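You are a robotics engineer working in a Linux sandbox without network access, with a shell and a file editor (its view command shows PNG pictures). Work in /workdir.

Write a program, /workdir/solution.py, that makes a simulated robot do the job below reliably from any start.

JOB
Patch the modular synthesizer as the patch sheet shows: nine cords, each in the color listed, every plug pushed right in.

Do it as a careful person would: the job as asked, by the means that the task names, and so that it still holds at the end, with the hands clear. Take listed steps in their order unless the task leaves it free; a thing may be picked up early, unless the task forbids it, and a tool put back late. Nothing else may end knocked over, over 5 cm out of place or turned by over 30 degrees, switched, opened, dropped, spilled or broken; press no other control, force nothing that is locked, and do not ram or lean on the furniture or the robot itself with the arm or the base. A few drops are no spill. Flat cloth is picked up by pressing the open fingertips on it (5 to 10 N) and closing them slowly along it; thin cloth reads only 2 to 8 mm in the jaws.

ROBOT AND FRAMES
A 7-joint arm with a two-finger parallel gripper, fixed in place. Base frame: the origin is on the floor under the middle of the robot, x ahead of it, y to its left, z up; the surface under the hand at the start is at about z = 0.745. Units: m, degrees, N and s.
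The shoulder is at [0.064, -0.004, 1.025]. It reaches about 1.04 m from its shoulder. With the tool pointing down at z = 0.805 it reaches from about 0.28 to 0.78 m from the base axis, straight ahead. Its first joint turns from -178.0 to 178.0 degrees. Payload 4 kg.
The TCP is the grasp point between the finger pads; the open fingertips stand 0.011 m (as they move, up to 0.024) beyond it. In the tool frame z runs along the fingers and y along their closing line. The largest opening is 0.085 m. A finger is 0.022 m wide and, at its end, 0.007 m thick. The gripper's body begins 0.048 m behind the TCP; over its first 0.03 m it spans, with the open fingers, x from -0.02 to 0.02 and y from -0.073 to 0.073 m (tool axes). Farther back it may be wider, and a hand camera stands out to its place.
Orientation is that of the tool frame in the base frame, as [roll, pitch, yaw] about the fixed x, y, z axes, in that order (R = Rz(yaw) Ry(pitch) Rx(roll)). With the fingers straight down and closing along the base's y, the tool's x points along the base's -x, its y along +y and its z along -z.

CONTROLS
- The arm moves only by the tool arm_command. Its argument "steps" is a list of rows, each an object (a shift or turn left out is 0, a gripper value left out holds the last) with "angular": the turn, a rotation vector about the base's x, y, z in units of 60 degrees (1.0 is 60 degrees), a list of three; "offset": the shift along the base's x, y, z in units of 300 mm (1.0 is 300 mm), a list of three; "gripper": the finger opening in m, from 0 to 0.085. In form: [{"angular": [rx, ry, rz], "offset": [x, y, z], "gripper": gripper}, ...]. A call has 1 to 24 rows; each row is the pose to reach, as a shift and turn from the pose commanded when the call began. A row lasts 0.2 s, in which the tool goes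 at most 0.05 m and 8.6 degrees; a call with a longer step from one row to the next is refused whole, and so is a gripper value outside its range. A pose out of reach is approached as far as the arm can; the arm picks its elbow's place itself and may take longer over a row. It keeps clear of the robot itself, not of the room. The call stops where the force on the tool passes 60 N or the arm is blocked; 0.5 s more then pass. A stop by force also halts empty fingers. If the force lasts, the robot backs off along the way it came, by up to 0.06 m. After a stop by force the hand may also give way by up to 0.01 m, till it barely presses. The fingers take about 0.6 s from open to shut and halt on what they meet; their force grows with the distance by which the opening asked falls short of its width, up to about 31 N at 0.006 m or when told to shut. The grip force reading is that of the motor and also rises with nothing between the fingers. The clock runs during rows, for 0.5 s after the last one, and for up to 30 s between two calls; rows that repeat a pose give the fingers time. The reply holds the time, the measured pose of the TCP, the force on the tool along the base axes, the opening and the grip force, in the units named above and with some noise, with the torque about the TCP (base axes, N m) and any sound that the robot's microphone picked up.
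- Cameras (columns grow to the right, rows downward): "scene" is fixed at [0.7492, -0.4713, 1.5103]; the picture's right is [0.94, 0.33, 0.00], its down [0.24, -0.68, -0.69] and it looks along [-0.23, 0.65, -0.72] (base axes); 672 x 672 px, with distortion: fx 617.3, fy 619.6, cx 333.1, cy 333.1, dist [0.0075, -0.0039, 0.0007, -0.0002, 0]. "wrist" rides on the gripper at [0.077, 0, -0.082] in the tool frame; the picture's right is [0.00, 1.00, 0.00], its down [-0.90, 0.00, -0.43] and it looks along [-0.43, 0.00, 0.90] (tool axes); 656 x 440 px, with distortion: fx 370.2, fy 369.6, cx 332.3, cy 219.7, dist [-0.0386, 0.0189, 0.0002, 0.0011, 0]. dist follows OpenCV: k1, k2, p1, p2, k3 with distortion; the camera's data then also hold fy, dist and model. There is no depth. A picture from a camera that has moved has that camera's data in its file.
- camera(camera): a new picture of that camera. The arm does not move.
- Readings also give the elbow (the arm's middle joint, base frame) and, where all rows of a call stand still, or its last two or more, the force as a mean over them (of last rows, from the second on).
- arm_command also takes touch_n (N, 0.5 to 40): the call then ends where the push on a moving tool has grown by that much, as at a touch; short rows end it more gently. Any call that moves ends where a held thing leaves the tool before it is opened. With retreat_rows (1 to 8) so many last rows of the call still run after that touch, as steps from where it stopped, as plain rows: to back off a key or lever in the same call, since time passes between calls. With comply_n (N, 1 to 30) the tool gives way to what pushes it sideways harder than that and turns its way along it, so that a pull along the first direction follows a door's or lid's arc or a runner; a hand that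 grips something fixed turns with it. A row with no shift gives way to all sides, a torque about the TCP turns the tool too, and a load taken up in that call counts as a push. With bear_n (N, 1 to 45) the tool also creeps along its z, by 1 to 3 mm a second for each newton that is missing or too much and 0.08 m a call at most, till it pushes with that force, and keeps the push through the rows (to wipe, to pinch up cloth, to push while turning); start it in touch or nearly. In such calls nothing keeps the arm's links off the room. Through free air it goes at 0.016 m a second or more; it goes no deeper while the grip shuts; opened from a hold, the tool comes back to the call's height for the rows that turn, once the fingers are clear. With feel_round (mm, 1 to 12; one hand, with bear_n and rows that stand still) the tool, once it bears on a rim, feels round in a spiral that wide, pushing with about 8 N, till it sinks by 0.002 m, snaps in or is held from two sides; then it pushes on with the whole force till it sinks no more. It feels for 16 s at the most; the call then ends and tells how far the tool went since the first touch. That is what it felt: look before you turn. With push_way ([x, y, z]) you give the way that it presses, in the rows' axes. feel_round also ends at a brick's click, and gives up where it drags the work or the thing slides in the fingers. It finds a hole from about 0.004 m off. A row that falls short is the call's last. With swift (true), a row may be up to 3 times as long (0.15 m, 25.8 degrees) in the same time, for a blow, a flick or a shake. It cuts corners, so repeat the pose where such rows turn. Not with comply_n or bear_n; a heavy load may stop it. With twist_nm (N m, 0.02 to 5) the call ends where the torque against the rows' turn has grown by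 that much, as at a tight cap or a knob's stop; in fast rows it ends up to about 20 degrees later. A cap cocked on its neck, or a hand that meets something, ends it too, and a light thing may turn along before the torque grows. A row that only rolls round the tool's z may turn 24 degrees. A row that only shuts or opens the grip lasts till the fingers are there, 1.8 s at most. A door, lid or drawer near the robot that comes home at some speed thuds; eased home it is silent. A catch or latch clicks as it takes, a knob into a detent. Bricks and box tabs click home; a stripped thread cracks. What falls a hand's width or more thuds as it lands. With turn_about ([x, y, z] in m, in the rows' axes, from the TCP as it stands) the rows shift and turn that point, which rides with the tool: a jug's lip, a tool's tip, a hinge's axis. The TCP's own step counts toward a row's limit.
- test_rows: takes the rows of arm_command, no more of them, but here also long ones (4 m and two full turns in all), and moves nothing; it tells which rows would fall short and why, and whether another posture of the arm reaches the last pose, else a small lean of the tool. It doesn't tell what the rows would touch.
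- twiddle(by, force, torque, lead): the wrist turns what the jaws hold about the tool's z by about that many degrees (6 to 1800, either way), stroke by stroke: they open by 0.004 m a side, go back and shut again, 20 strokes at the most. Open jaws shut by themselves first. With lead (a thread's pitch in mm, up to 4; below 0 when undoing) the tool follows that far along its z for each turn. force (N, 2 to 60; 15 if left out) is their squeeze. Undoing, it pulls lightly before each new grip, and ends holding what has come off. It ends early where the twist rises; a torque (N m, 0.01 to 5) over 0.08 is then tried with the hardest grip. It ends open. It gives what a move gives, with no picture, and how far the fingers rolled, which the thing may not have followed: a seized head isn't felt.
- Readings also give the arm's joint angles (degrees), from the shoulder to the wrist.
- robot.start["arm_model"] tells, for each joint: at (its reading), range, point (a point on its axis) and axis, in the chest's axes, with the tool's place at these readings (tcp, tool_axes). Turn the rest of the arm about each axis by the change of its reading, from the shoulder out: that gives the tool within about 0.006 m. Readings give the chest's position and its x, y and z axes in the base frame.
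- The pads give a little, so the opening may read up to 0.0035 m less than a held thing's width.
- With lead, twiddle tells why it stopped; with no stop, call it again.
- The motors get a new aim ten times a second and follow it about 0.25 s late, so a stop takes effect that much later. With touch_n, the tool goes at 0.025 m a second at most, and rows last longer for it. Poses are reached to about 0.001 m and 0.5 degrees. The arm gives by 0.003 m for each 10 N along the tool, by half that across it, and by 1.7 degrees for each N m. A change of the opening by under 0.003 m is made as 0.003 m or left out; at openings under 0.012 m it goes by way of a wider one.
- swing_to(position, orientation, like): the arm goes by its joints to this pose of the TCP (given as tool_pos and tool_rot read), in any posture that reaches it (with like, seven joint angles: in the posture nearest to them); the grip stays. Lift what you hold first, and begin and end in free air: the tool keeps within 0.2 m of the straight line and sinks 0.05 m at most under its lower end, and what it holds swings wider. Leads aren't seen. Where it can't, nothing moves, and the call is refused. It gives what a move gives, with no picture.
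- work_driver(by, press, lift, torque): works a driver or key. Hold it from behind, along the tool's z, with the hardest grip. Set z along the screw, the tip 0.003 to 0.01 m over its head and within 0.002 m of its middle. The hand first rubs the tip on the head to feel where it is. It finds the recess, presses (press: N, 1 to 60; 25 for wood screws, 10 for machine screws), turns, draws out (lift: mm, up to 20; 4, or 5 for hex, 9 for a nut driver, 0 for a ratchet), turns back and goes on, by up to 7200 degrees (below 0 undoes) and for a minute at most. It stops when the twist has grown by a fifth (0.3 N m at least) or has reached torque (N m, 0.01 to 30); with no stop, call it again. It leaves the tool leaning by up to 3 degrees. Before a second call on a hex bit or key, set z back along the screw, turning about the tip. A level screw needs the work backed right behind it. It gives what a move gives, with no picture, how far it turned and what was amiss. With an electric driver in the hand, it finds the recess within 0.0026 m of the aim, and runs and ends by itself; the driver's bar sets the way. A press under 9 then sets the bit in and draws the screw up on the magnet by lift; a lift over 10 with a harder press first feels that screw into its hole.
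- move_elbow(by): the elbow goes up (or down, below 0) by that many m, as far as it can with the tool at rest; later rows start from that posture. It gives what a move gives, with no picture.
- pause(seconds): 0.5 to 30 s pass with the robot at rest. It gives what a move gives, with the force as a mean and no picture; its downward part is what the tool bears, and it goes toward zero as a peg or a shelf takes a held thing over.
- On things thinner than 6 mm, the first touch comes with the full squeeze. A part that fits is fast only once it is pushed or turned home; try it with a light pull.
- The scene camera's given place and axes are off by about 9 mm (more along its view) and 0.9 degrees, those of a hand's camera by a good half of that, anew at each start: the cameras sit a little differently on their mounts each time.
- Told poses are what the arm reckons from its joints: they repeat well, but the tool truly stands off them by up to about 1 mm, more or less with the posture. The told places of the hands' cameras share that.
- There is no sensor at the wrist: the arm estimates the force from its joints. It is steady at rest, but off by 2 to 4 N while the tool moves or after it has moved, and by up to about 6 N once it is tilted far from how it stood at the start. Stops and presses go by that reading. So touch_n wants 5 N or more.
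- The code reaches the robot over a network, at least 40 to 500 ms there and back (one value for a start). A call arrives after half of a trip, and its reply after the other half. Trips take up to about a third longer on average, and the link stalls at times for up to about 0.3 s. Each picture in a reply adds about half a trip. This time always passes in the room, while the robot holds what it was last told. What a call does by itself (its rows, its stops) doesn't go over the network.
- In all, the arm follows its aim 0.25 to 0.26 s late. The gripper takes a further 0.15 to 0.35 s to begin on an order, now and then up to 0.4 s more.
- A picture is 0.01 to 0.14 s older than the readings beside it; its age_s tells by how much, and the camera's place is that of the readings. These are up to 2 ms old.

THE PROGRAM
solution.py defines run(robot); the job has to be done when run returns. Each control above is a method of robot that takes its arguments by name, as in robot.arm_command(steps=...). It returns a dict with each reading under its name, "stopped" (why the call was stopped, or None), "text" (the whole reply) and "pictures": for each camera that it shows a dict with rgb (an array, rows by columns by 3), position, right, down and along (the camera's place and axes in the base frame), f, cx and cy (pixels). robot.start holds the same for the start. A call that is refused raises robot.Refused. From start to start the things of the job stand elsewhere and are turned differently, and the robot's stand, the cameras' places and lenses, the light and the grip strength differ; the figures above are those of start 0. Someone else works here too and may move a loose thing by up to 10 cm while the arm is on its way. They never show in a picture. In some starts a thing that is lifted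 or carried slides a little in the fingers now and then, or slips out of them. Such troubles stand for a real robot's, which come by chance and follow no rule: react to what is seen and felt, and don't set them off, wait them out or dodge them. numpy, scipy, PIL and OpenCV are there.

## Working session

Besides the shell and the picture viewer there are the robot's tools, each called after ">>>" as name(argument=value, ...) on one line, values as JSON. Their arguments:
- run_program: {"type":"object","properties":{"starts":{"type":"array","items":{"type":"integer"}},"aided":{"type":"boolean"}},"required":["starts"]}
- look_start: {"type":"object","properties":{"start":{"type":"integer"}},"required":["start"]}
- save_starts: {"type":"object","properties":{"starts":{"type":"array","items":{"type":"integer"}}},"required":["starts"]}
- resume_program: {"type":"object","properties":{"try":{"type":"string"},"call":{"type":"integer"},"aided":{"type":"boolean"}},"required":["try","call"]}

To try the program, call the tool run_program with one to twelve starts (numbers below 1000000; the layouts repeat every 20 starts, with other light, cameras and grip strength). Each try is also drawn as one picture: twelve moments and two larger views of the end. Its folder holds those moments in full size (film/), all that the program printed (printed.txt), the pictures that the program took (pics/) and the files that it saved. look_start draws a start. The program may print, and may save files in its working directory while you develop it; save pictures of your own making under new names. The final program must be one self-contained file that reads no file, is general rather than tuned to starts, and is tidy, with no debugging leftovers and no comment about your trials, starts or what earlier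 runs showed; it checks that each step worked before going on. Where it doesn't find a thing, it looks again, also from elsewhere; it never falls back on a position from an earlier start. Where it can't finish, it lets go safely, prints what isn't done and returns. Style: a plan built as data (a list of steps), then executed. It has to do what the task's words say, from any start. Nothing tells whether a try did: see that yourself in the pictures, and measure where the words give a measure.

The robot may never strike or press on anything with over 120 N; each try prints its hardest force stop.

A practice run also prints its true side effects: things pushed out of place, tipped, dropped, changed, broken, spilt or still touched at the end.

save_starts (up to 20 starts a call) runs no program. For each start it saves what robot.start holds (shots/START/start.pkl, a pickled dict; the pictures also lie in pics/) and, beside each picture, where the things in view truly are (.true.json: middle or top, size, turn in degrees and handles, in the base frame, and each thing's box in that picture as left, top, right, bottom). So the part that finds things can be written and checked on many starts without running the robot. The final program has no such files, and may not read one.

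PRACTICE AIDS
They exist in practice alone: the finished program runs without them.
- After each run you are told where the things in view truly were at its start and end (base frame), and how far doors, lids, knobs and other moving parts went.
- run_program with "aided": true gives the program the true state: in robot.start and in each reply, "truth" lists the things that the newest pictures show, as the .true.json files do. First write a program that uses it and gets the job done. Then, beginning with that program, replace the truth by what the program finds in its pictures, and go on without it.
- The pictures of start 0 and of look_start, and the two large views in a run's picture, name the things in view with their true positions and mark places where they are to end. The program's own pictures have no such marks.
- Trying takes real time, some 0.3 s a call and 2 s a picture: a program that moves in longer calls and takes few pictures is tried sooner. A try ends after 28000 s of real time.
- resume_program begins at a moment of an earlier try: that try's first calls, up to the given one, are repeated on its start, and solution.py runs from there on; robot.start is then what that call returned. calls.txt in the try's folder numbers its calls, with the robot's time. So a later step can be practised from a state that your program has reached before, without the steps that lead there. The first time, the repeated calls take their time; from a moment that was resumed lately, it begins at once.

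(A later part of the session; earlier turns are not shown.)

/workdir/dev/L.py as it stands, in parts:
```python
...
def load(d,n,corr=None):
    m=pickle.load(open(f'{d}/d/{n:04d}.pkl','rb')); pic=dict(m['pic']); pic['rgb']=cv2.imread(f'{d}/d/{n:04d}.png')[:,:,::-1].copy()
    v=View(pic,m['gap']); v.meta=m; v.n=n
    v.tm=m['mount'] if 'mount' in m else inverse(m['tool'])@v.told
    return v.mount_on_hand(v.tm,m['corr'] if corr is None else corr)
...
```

View /workdir/v/a.png

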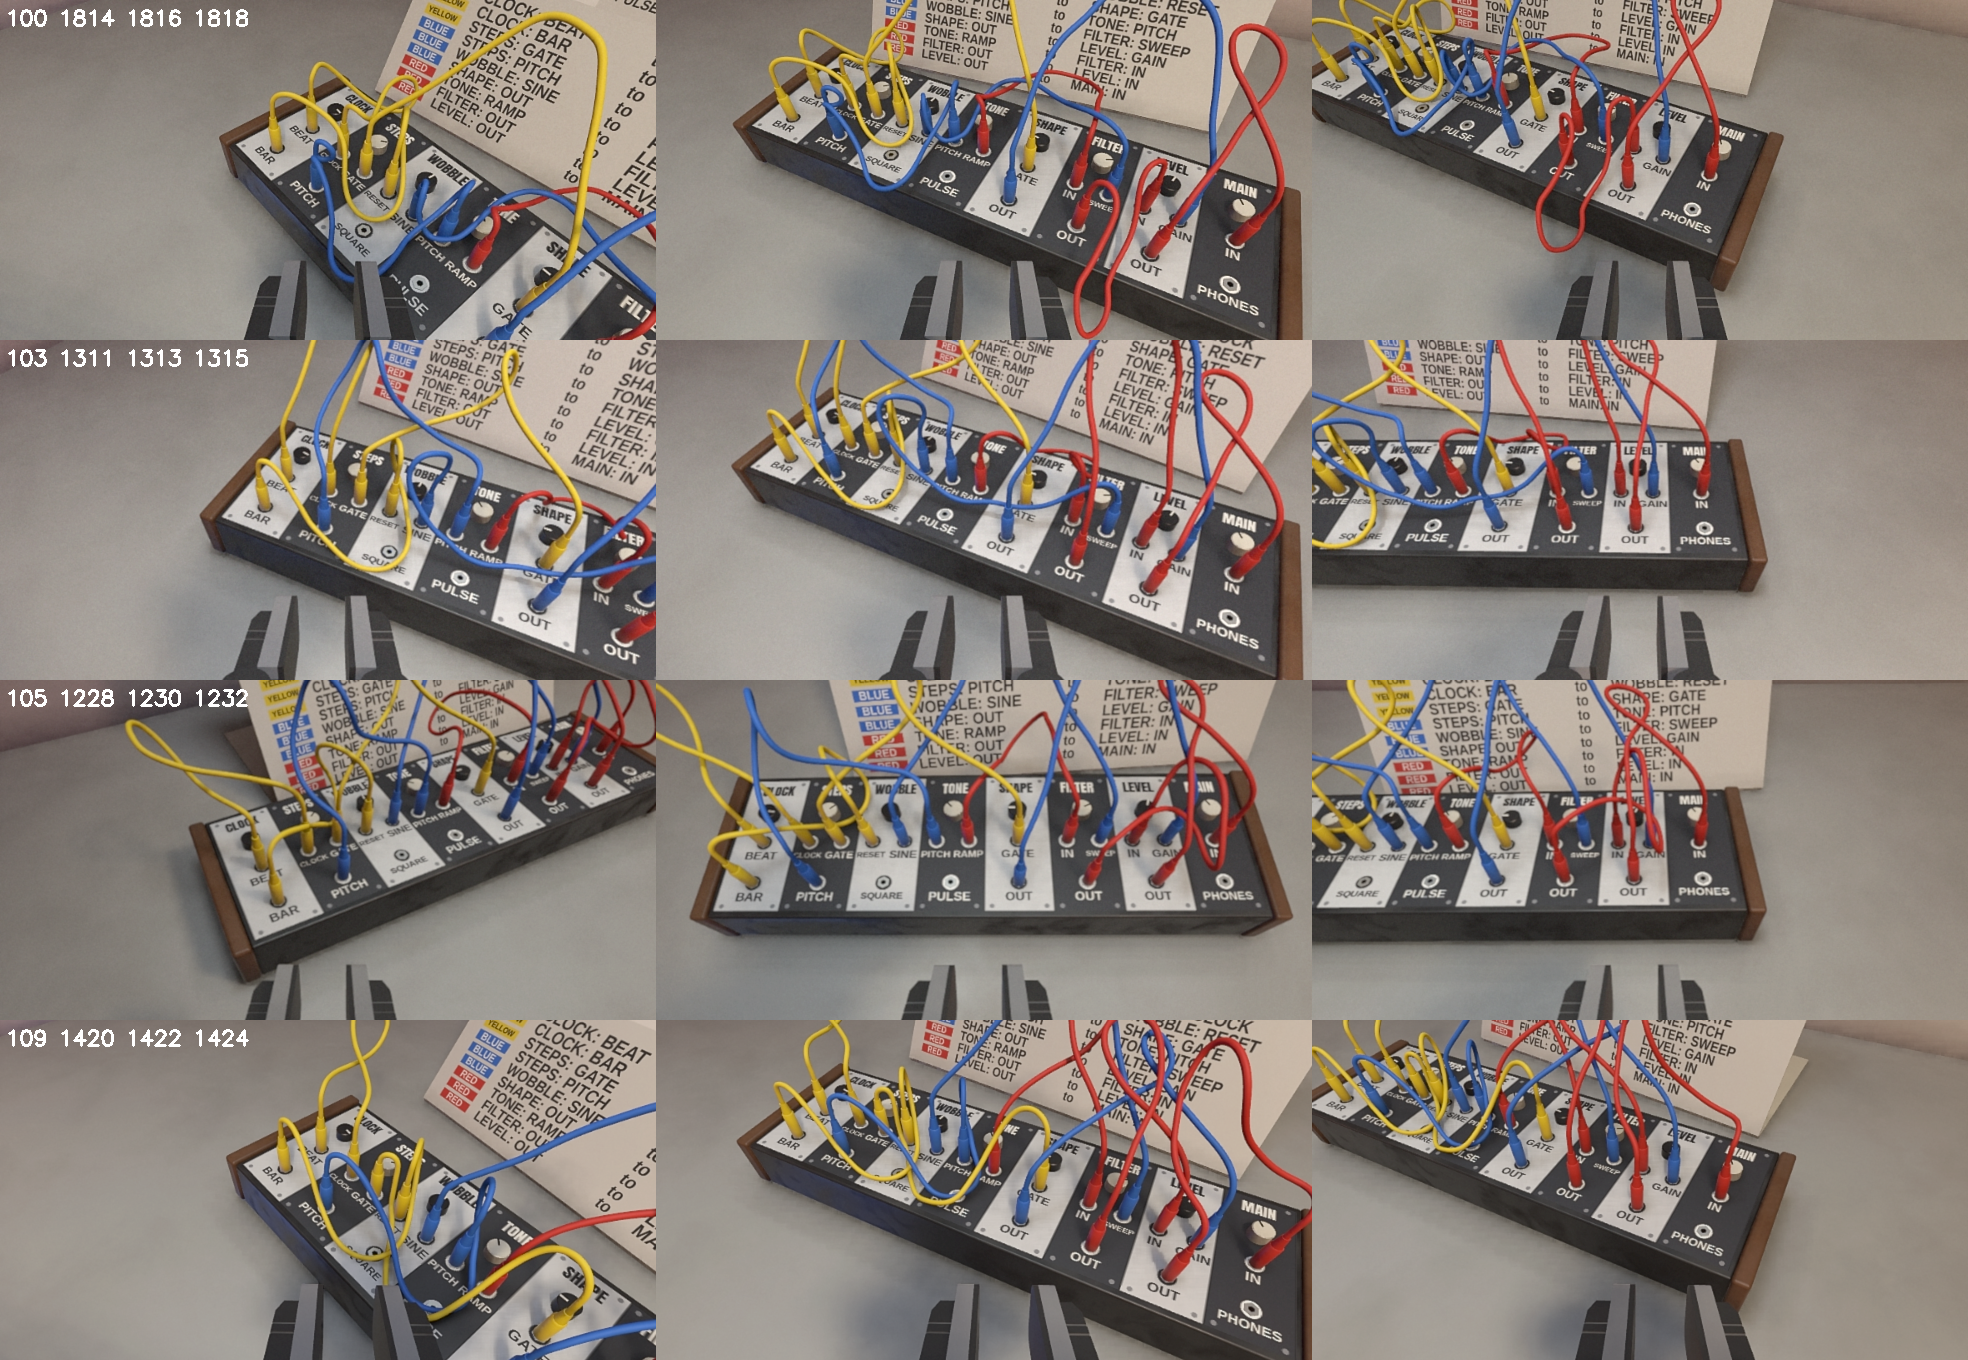

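View /workdir/v/b.png

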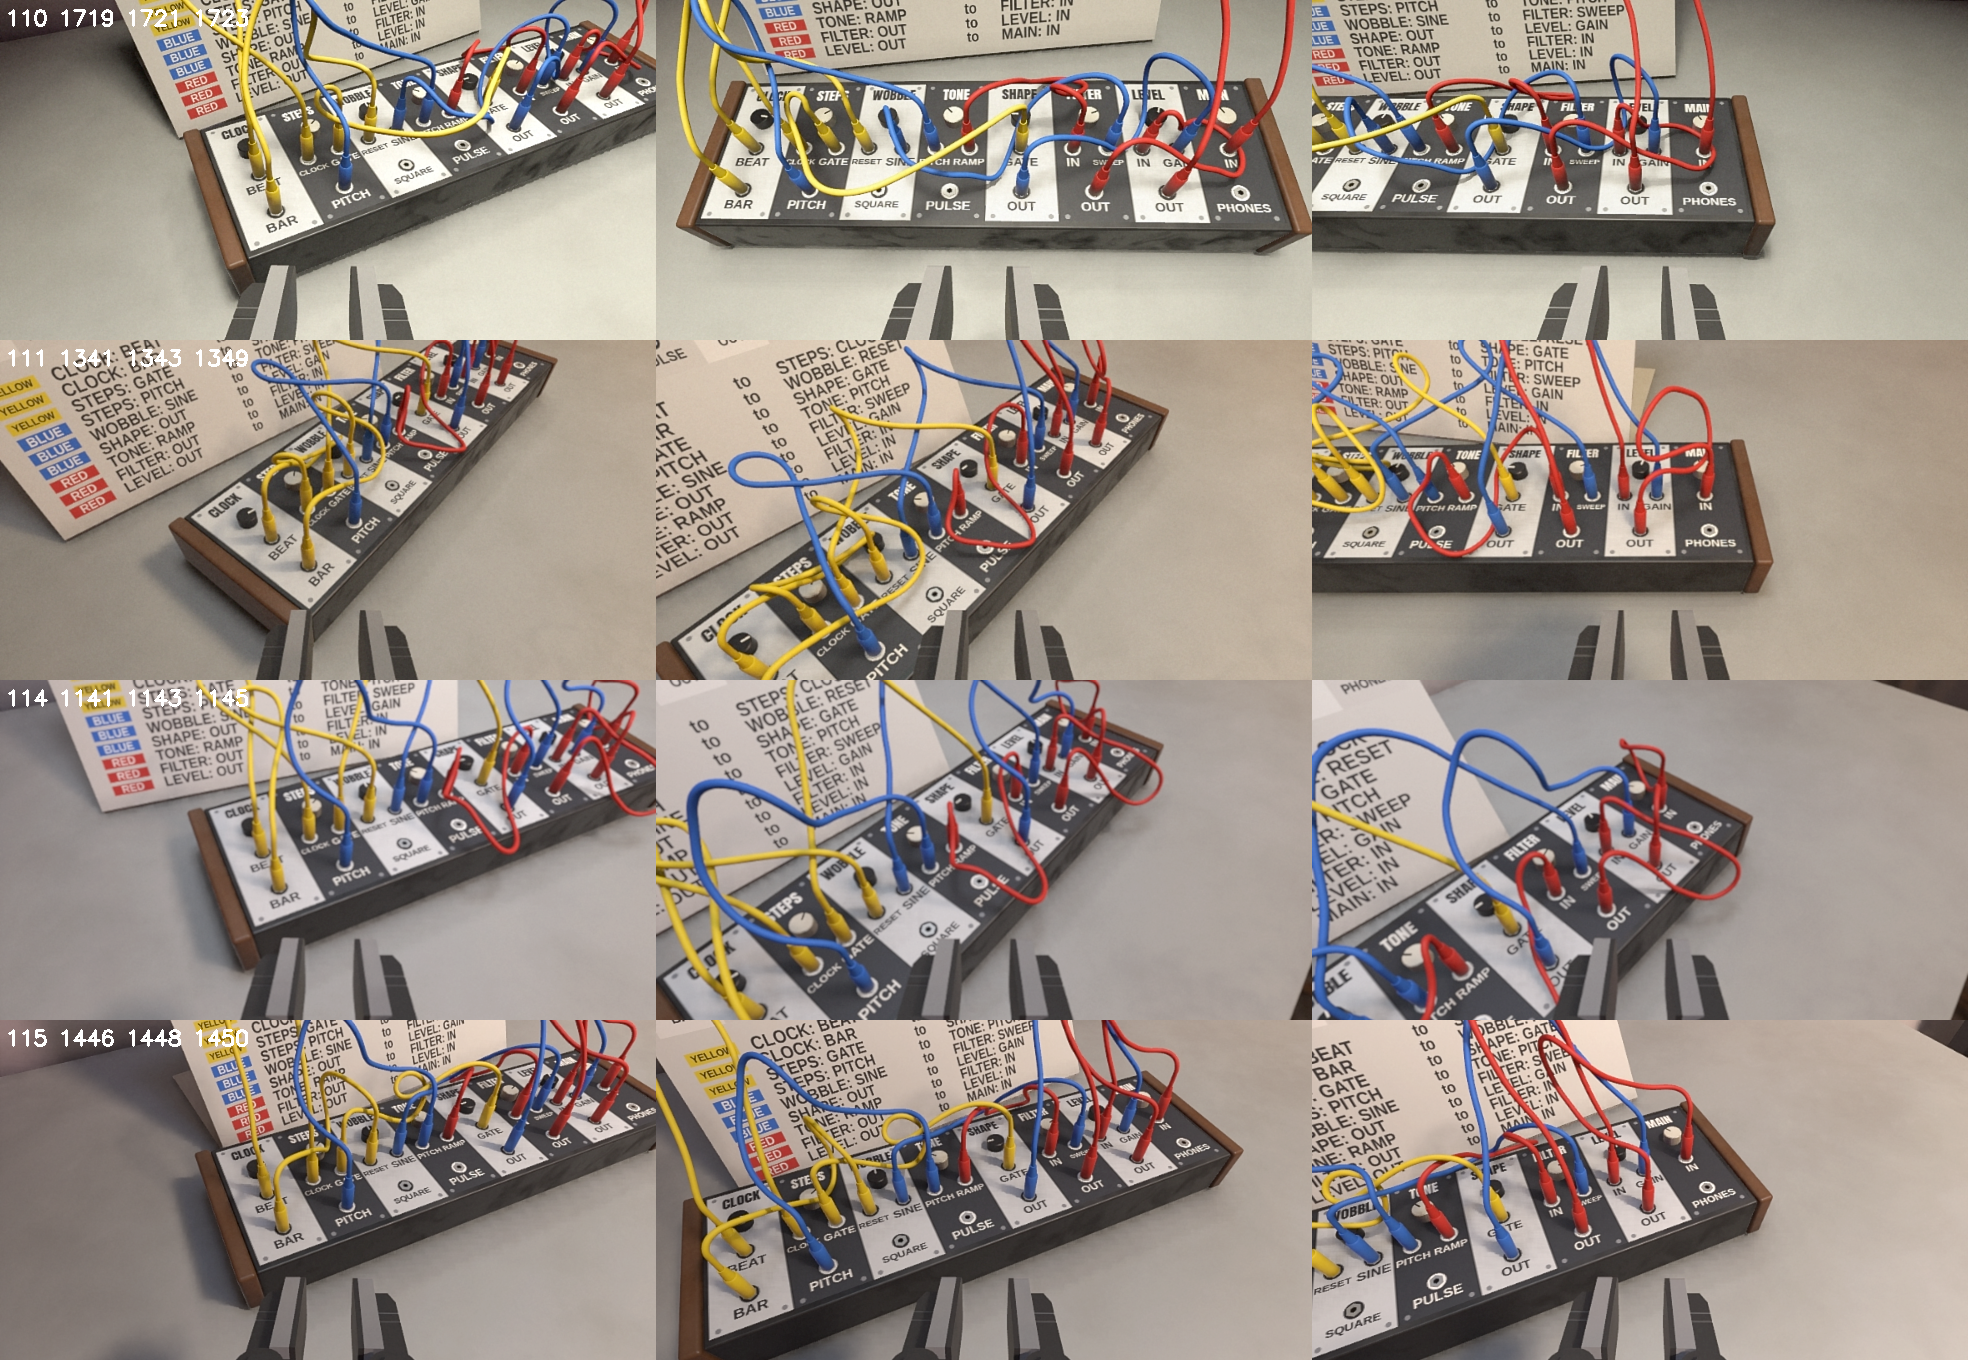

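View /workdir/v/c.png

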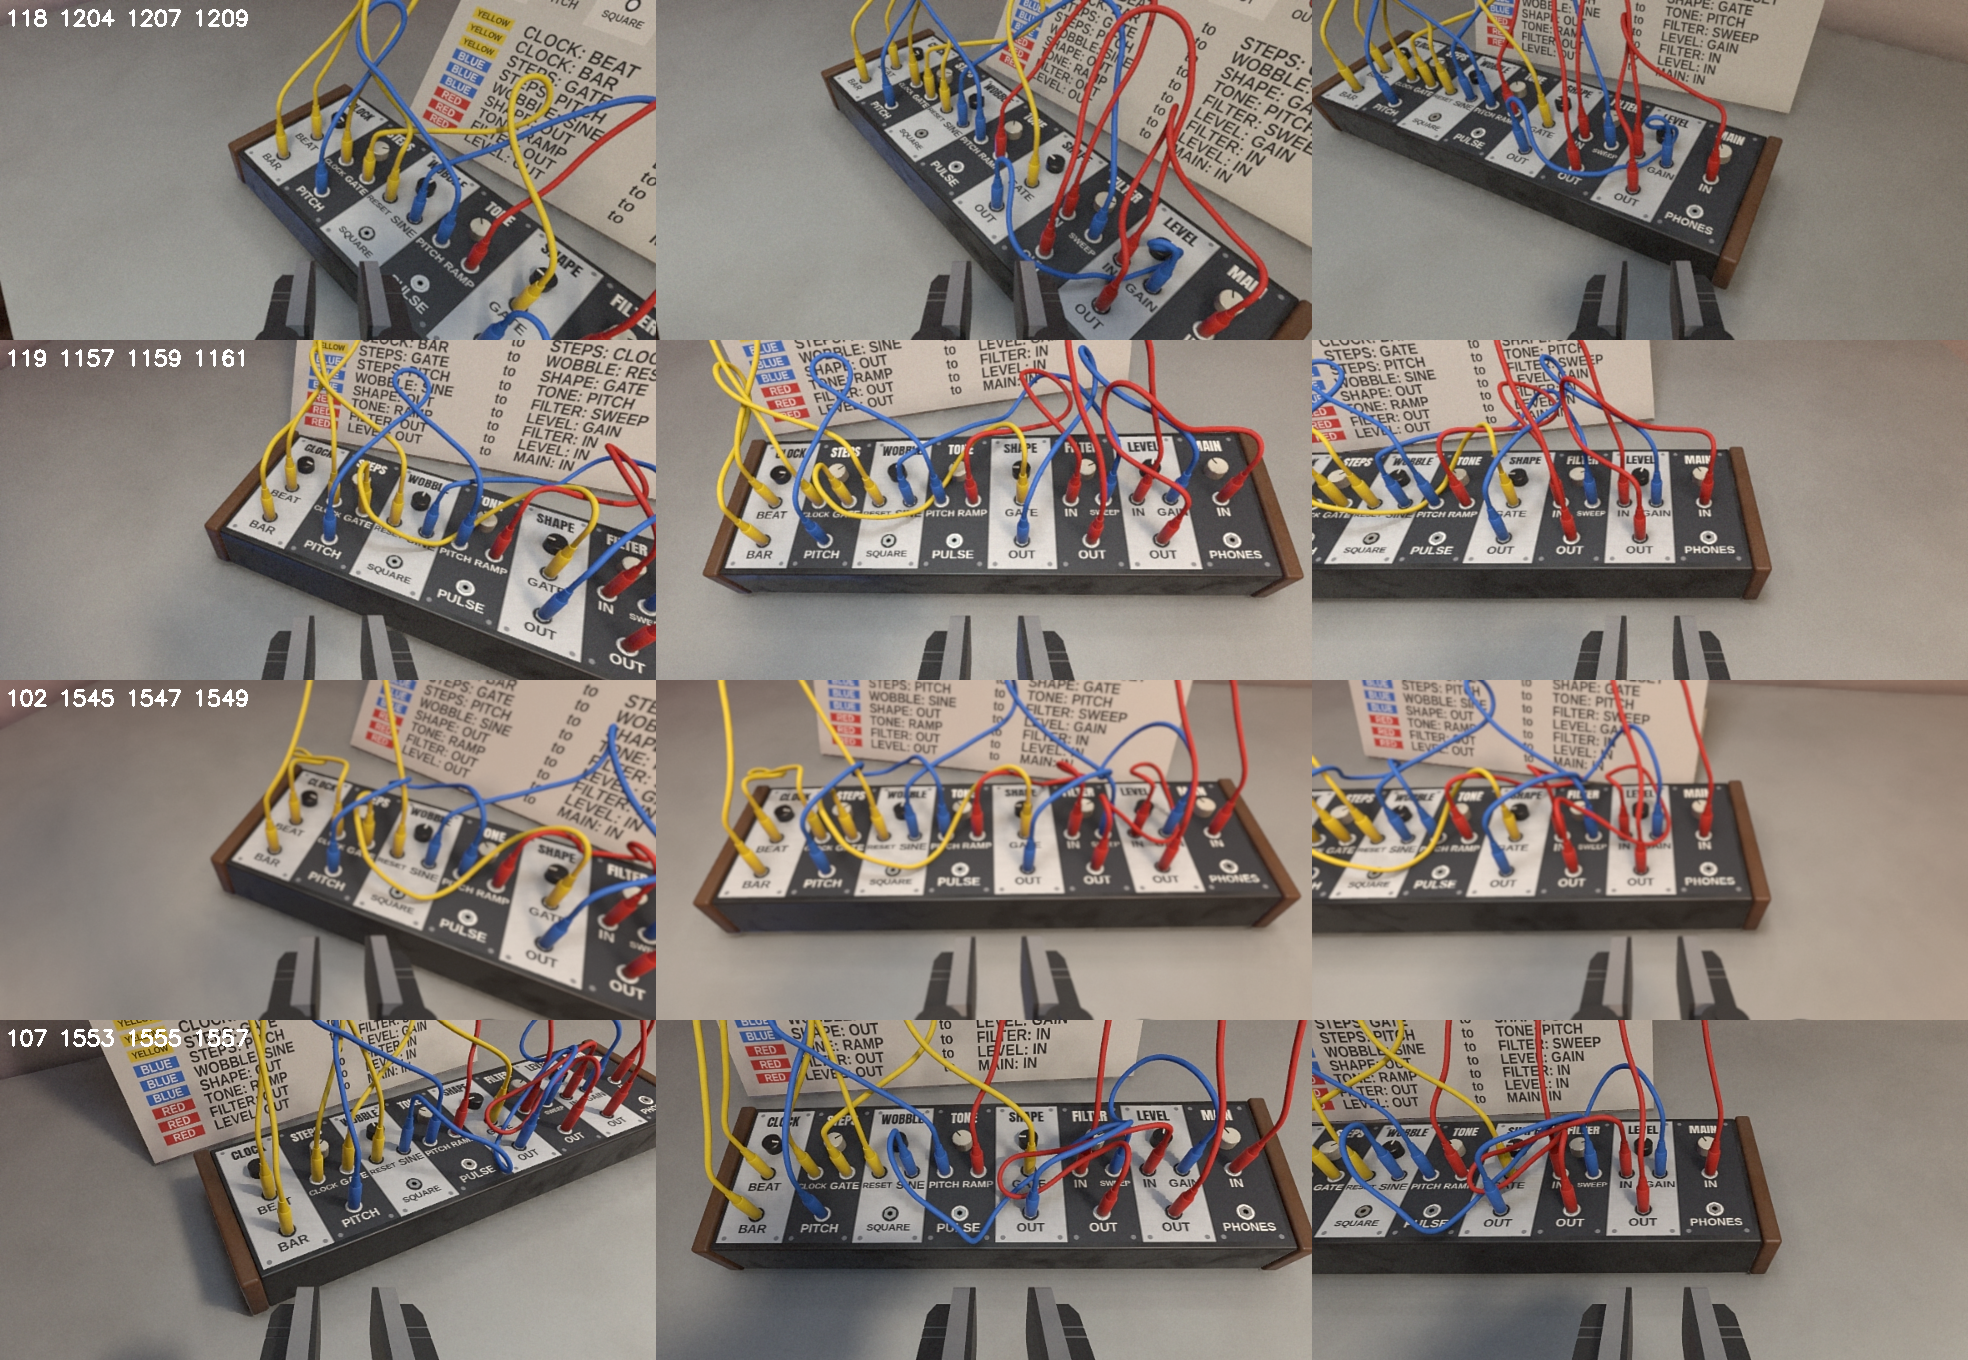

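```bash
cd /workdir; python - <<'E'
import json,glob
f=sorted(glob.glob('/workdir/shots/0/pics/*scene*.true.json'))[0]
t=json.load(open(f))['things']; print(len(t)); print(t[:2]); print([x['name'] for x in t])
E
for s in 100 103 105 109 110 111 114 115 118 119 102 107; do echo $s $(tail -n1 runs/021_start$s/calls.txt); done
cat > dev/checker.py <<'E'
"""Practice only: reads the true end state and moves nothing."""
import numpy as np
SHEET = [("yellow", "CLOCK: BEAT", "STEPS: CLOCK"), ("yellow", "CLOCK: BAR", "WOBBLE: RESET"), ("yellow", "STEPS: GATE", "SHAPE: GATE"),
         ("blue", "STEPS: PITCH", "TONE: PITCH"), ("blue", "WOBBLE: SINE", "FILTER: SWEEP"), ("blue", "SHAPE: OUT", "LEVEL: GAIN"),
         ("red", "TONE: RAMP", "FILTER: IN"), ("red", "FILTER: OUT", "LEVEL: IN"), ("red", "LEVEL: OUT", "MAIN: IN")]
MODULES = [("CLOCK", ["BEAT"], "BAR"), ("STEPS", ["CLOCK", "GATE"], "PITCH"), ("WOBBLE", ["RESET", "SINE"], "SQUARE"),
           ("TONE", ["PITCH", "RAMP"], "PULSE"), ("SHAPE", ["GATE"], "OUT"), ("FILTER", ["IN", "SWEEP"], "OUT"),
           ("LEVEL", ["IN", "GAIN"], "OUT"), ("MAIN", ["IN"], "PHONES")]
J = {}
for i, (m, up, low) in enumerate(MODULES):
    x = (i - 3.5) * 0.054
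    for k, n in enumerate(up):
        J[f"{m}: {n}"] = complex(x + (k - (len(up) - 1) / 2) * 0.027, 0)
    J[f"{m}: {low}"] = complex(x, -0.0381)
def run(robot):
    for cam in ("scene", "wrist"):
        t = robot.camera(camera=cam)["truth"]
        t = t["things"] if isinstance(t, dict) else t
        plugs = [x for x in t if "plug" in x["name"]]
        if len(plugs) == 18:
            break
    print(len(plugs), "plugs in the truth of", cam)
    if len(plugs) != 18:
        print([(x["name"], x.get("middle")) for x in plugs]); return
    P = np.array([x["middle"] for x in plugs]); z = P[:, 0] + 1j * P[:, 1]
    names = list(J); A = np.array(list(J.values())); mid = np.mean([J[j] for _, *js in SHEET for j in js])
    D = min((np.abs(((z - z.mean()) * np.exp(1j * a) + mid)[:, None] - A) for a in np.radians(np.arange(0, 360, 0.05))), key=lambda d: d.min(1).sum())
    got = {(plugs[k]["name"].split()[0], frozenset(names[i] for i in D[k:k + 2].argmin(1))) for k in range(0, 18, 2)}
    want = {(c, frozenset(js)) for c, *js in SHEET}
    print("pairs as on the sheet:", got == want, got - want or "", "| worst offset mm %.1f" % (D.min(1).max() * 1e3), "| z", P[:, 2].min(), P[:, 2].max())
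E
cmp solution.py dev/final_021.py && cp dev/checker.py solution.py
```

```text
16
[{'name': 'yellow synth cord', 'centre': [0.27, 0.367, 0.747], 'corners': [[0.255, 0.425, 0.747], [0.23, 0.414, 0.747], [0.286, 0.294, 0.75], [0.317, 0.31, 0.749]], 'top_z': 0.75, 'box': [229, 232, 252, 274]}, {'name': 'yellow synth plug', 'centre': [0.295, 0.274, 0.75], 'size': [0.009, 0.009, 0.047], 'yaw': 25.0, 'tilt': 90, 'foot_top_z': [0.745, 0.754], 'box': [229, 274, 234, 292]}]
['yellow synth cord', 'yellow synth plug', 'yellow synth plug', 'yellow synth cord', 'yellow synth plug', 'yellow synth plug', 'yellow synth cord', 'yellow synth plug', 'yellow synth plug', 'blue synth cord', 'blue synth plug', 'blue synth plug', 'blue synth cord', 'blue synth plug', 'blue synth plug', 'blue synth cord']
100 1750 1997.2 s arm_command
103 1250 1717.5 s arm_command
105 1168 1702.4 s arm_command
109 1356 1889.6 s arm_command
110 1650 2569.5 s arm_command
111 1280 1863.3 s arm_command
114 1073 1801.0 s arm_command
115 1384 1626.6 s arm_command
118 1140 1920.2 s arm_command
119 1096 1467.1 s arm_command
102 1476 2387.4 s arm_command
107 1489 1893.7 s arm_command
```

```bash
cd /workdir && cp dev/final_021.py solution.py && cmp solution.py runs/021_start100/solution.py && echo identical && wc -l solution.py && python -m py_compile solution.py && echo compiles && ls runs | tail -15 && ls runs/021_start100 runs/021_start100/film
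```

```text
identical
2116 solution.py
compiles
020_start93
020_start96
020_start97
021_start100
021_start102
021_start103
021_start105
021_start107
021_start109
021_start110
021_start111
021_start114
021_start115
021_start118
021_start119
runs/021_start100:
calls.txt
film
film.png
pics
printed.txt
solution.py

runs/021_start100/film:
00_0s.png
01_48s.png
02_106s.png
03_183s.png
04_288s.png
05_450s.png
06_695s.png
07_857s.png
08_1055s.png
09_1301s.png
10_1689s.png
11_1997s.png
```

```bash
cd /workdir && sed -n 1,140p solution.py
```

```text
"""Patch the modular synthesizer as its patch sheet shows.

A plug is taken from the table with the hand leaning over its cord, turned upright and pushed into its jack.
Places on the synthesizer are given in the panel frame: x along the panel to the right, y to its back, z up,
with the origin on the panel in the middle of the upper row of jacks. Poses are 4 x 4 matrices.
"""
import contextlib
import itertools
from dataclasses import dataclass

import cv2
import numpy as np
from scipy.spatial.transform import Rotation

cv2.setNumThreads(1)

# ---------------------------------------------------------------- the job

PATCH_SHEET = [
    ("yellow", "CLOCK: BEAT", "STEPS: CLOCK"),
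    ("yellow", "CLOCK: BAR", "WOBBLE: RESET"),
    ("yellow", "STEPS: GATE", "SHAPE: GATE"),
    ("blue", "STEPS: PITCH", "TONE: PITCH"),
    ("blue", "WOBBLE: SINE", "FILTER: SWEEP"),
    ("blue", "SHAPE: OUT", "LEVEL: GAIN"),
    ("red", "TONE: RAMP", "FILTER: IN"),
    ("red", "FILTER: OUT", "LEVEL: IN"),
    ("red", "LEVEL: OUT", "MAIN: IN"),
]
COLOURS = ("yellow", "blue", "red")
# Lines of the sheet, and whether their second jack comes first. A plug in the lower row bars the way to the jacks behind it.
WORK_ORDER = [(0, False), (6, False), (4, False), (2, False), (7, True), (1, False), (5, False), (3, False), (8, False)]

# Module, its upper jacks from left to right, its lower jack. Light and dark modules alternate.
MODULES = [
    ("CLOCK", ["BEAT"], "BAR"),
    ("STEPS", ["CLOCK", "GATE"], "PITCH"),
    ("WOBBLE", ["RESET", "SINE"], "SQUARE"),
    ("TONE", ["PITCH", "RAMP"], "PULSE"),
    ("SHAPE", ["GATE"], "OUT"),
    ("FILTER", ["IN", "SWEEP"], "OUT"),
    ("LEVEL", ["IN", "GAIN"], "OUT"),
    ("MAIN", ["IN"], "PHONES"),
]
MODULE_WIDTH = 0.054
MODULE_X = (np.arange(len(MODULES)) - 3.5) * MODULE_WIDTH
PANEL_FRONT, PANEL_BACK = -0.0623, 0.0663
LOWER_ROW, KNOB_ROW = -0.0381, 0.0275
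RING_RADIUS = 0.0065
CASE_HEIGHT = 0.0508
CASE_LOW, CASE_HIGH = np.array([-0.236, -0.070, -0.06]), np.array([0.236, 0.074, 0.0])
TABLE_Z = 0.745


def list_jacks():
    jacks = {}
    for x, (module, upper, lower) in zip(MODULE_X, MODULES):
        for k, name in enumerate(upper):
            shift = (k - (len(upper) - 1) / 2) * MODULE_WIDTH / 2
            jacks[f"{module}: {name}"] = np.array([x + shift, 0.0, 0.0])
        jacks[f"{module}: {lower}"] = np.array([x, LOWER_ROW, 0.0])
    return jacks


JACKS = list_jacks()

# A plug: the pin stands out of the barrel's front face, the strain relief follows behind the barrel.
PIN, BARREL, RELIEF = 0.0143, 0.024, 0.010
BARREL_RADIUS, CORD_RADIUS, CORD_LENGTH = 0.0045, 0.002, 0.285

# The hand, in the tool frame, with the fingers nearly shut.
FINGER_END, FINGER_HALF_WIDTH = 0.0244, 0.011
PINCH = np.array([0.0, 0.0, 0.02])

X, Y, UP = np.eye(3)


class Trouble(Exception):
    """A step did not work."""


# ---------------------------------------------------------------- geometry

def unit(v):
    v = np.asarray(v, float)
    return v / np.maximum(np.linalg.norm(v, axis=-1, keepdims=True), 1e-12)


def norm(v):
    return np.linalg.norm(v, axis=-1)


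def rotation(vector):
    return Rotation.from_rotvec(vector).as_matrix()


def rotation_vector(matrix):
    return Rotation.from_matrix(matrix).as_rotvec()


def about(axis, degrees):
    return rotation(unit(axis) * np.radians(degrees))


def angle_between(a, b):
    return np.degrees(np.arccos(np.clip(np.sum(unit(a) * unit(b), -1), -1, 1)))


def level(v):
    return unit(v * np.array([1.0, 1.0, 0.0]))


def axes(z, x):
    """The rotation with this z axis whose x axis is nearest to the given one."""
    z = unit(z)
    x = unit(x - (x @ z) * z)
    return np.column_stack([x, np.cross(z, x), z])


def pose(place, turn=np.eye(3), point=np.zeros(3)):
    """The pose with this rotation that puts its own `point` at `place`."""
    matrix = np.eye(4)
    matrix[:3, :3] = turn
    matrix[:3, 3] = place - turn @ point
    return matrix


def apply(frame, points):
    return points @ frame[:3, :3].T + frame[:3, 3]


def inverse(frame):
    return pose(np.zeros(3), frame[:3, :3].T, frame[:3, 3])


def shifted(frame, by):
    return pose(frame[:3, 3] + by, frame[:3, :3])


def small_pose(six):
```

```bash
cd /workdir && cat dev/endf.py; python - <<'E'
from PIL import Image
import glob
for s in (100,102):
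    f=sorted(glob.glob(f'runs/021_start{s}/film/11_*.png'))[0]
    print(f,Image.open(f).size, Image.open(f'runs/021_start{s}/film.png').size)
    p=sorted(glob.glob(f'runs/021_start{s}/pics/*'))
    print(len(p),p[-10:])
E
tail -20 runs/021_start100/printed.txt; tail -12 runs/021_start100/calls.txt | cut -c1-200
```

```text
import sys,glob,os,cv2,numpy as np
run=int(sys.argv[1]); ims=[]
for s in sys.argv[3:]:
    fs=sorted(glob.glob(f'/workdir/runs/{run:03d}_start{s}/pics/*_wrist.png'),key=lambda f:int(os.path.basename(f).split('_')[0]))[-3:]
    im=np.hstack([cv2.imread(f)[:340] for f in fs])
    im=(255*(im/255.)**.8).astype('uint8'); cv2.putText(im,s+' '+' '.join(os.path.basename(f).split('_')[0] for f in fs),(5,25),0,.7,(255,255,255),2); ims.append(im)
cv2.imwrite(f'/workdir/v/{sys.argv[2]}.png',np.vstack(ims))
runs/021_start100/film/11_1997s.png (640, 400) (1280, 1000)
640 ['runs/021_start100/pics/958_wrist.json', 'runs/021_start100/pics/958_wrist.png', 'runs/021_start100/pics/967_wrist.json', 'runs/021_start100/pics/967_wrist.png', 'runs/021_start100/pics/969_wrist.json', 'runs/021_start100/pics/969_wrist.png', 'runs/021_start100/pics/995_wrist.json', 'runs/021_start100/pics/995_wrist.png', 'runs/021_start100/pics/998_wrist.json', 'runs/021_start100/pics/998_wrist.png']
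runs/021_start102/film/11_2387s.png (640, 400) (1280, 1000)
608 ['runs/021_start102/pics/990_wrist.json', 'runs/021_start102/pics/990_wrist.png', 'runs/021_start102/pics/992_wrist.json', 'runs/021_start102/pics/992_wrist.png', 'runs/021_start102/pics/994_wrist.json', 'runs/021_start102/pics/994_wrist.png', 'runs/021_start102/pics/996_wrist.json', 'runs/021_start102/pics/996_wrist.png', 'runs/021_start102/pics/998_wrist.json', 'runs/021_start102/pics/998_wrist.png']
join CLOCK: BEAT and STEPS: CLOCK in yellow: the plug has moved in the fingers
join TONE: RAMP and FILTER: IN in red: the cord had to be laid anew
join CLOCK: BAR and WOBBLE: RESET in yellow: a cord had to be laid clear first
join STEPS: PITCH and TONE: PITCH in blue: the plug slipped from the fingers
join STEPS: PITCH and TONE: PITCH in blue: the cord had to be laid anew
join STEPS: PITCH and TONE: PITCH in blue: the free end had to be laid out anew
join STEPS: PITCH and TONE: PITCH in blue: the fingers did not get hold
join STEPS: PITCH and TONE: PITCH in blue: the fingers did not get hold
join STEPS: PITCH and TONE: PITCH in blue: the plug does not come out
all nine cords are patched
1739 1983.0 s arm_command
1740 1984.1 s arm_command
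1741 1985.6 s arm_command
1742 1985.7 s camera
1743 1987.3 s arm_command
1744 1991.0 s arm_command
1745 1991.1 s camera
1746 1993.3 s arm_command
1747 1993.4 s camera
1748 1995.6 s arm_command
1749 1995.7 s camera
1750 1997.2 s arm_command
```

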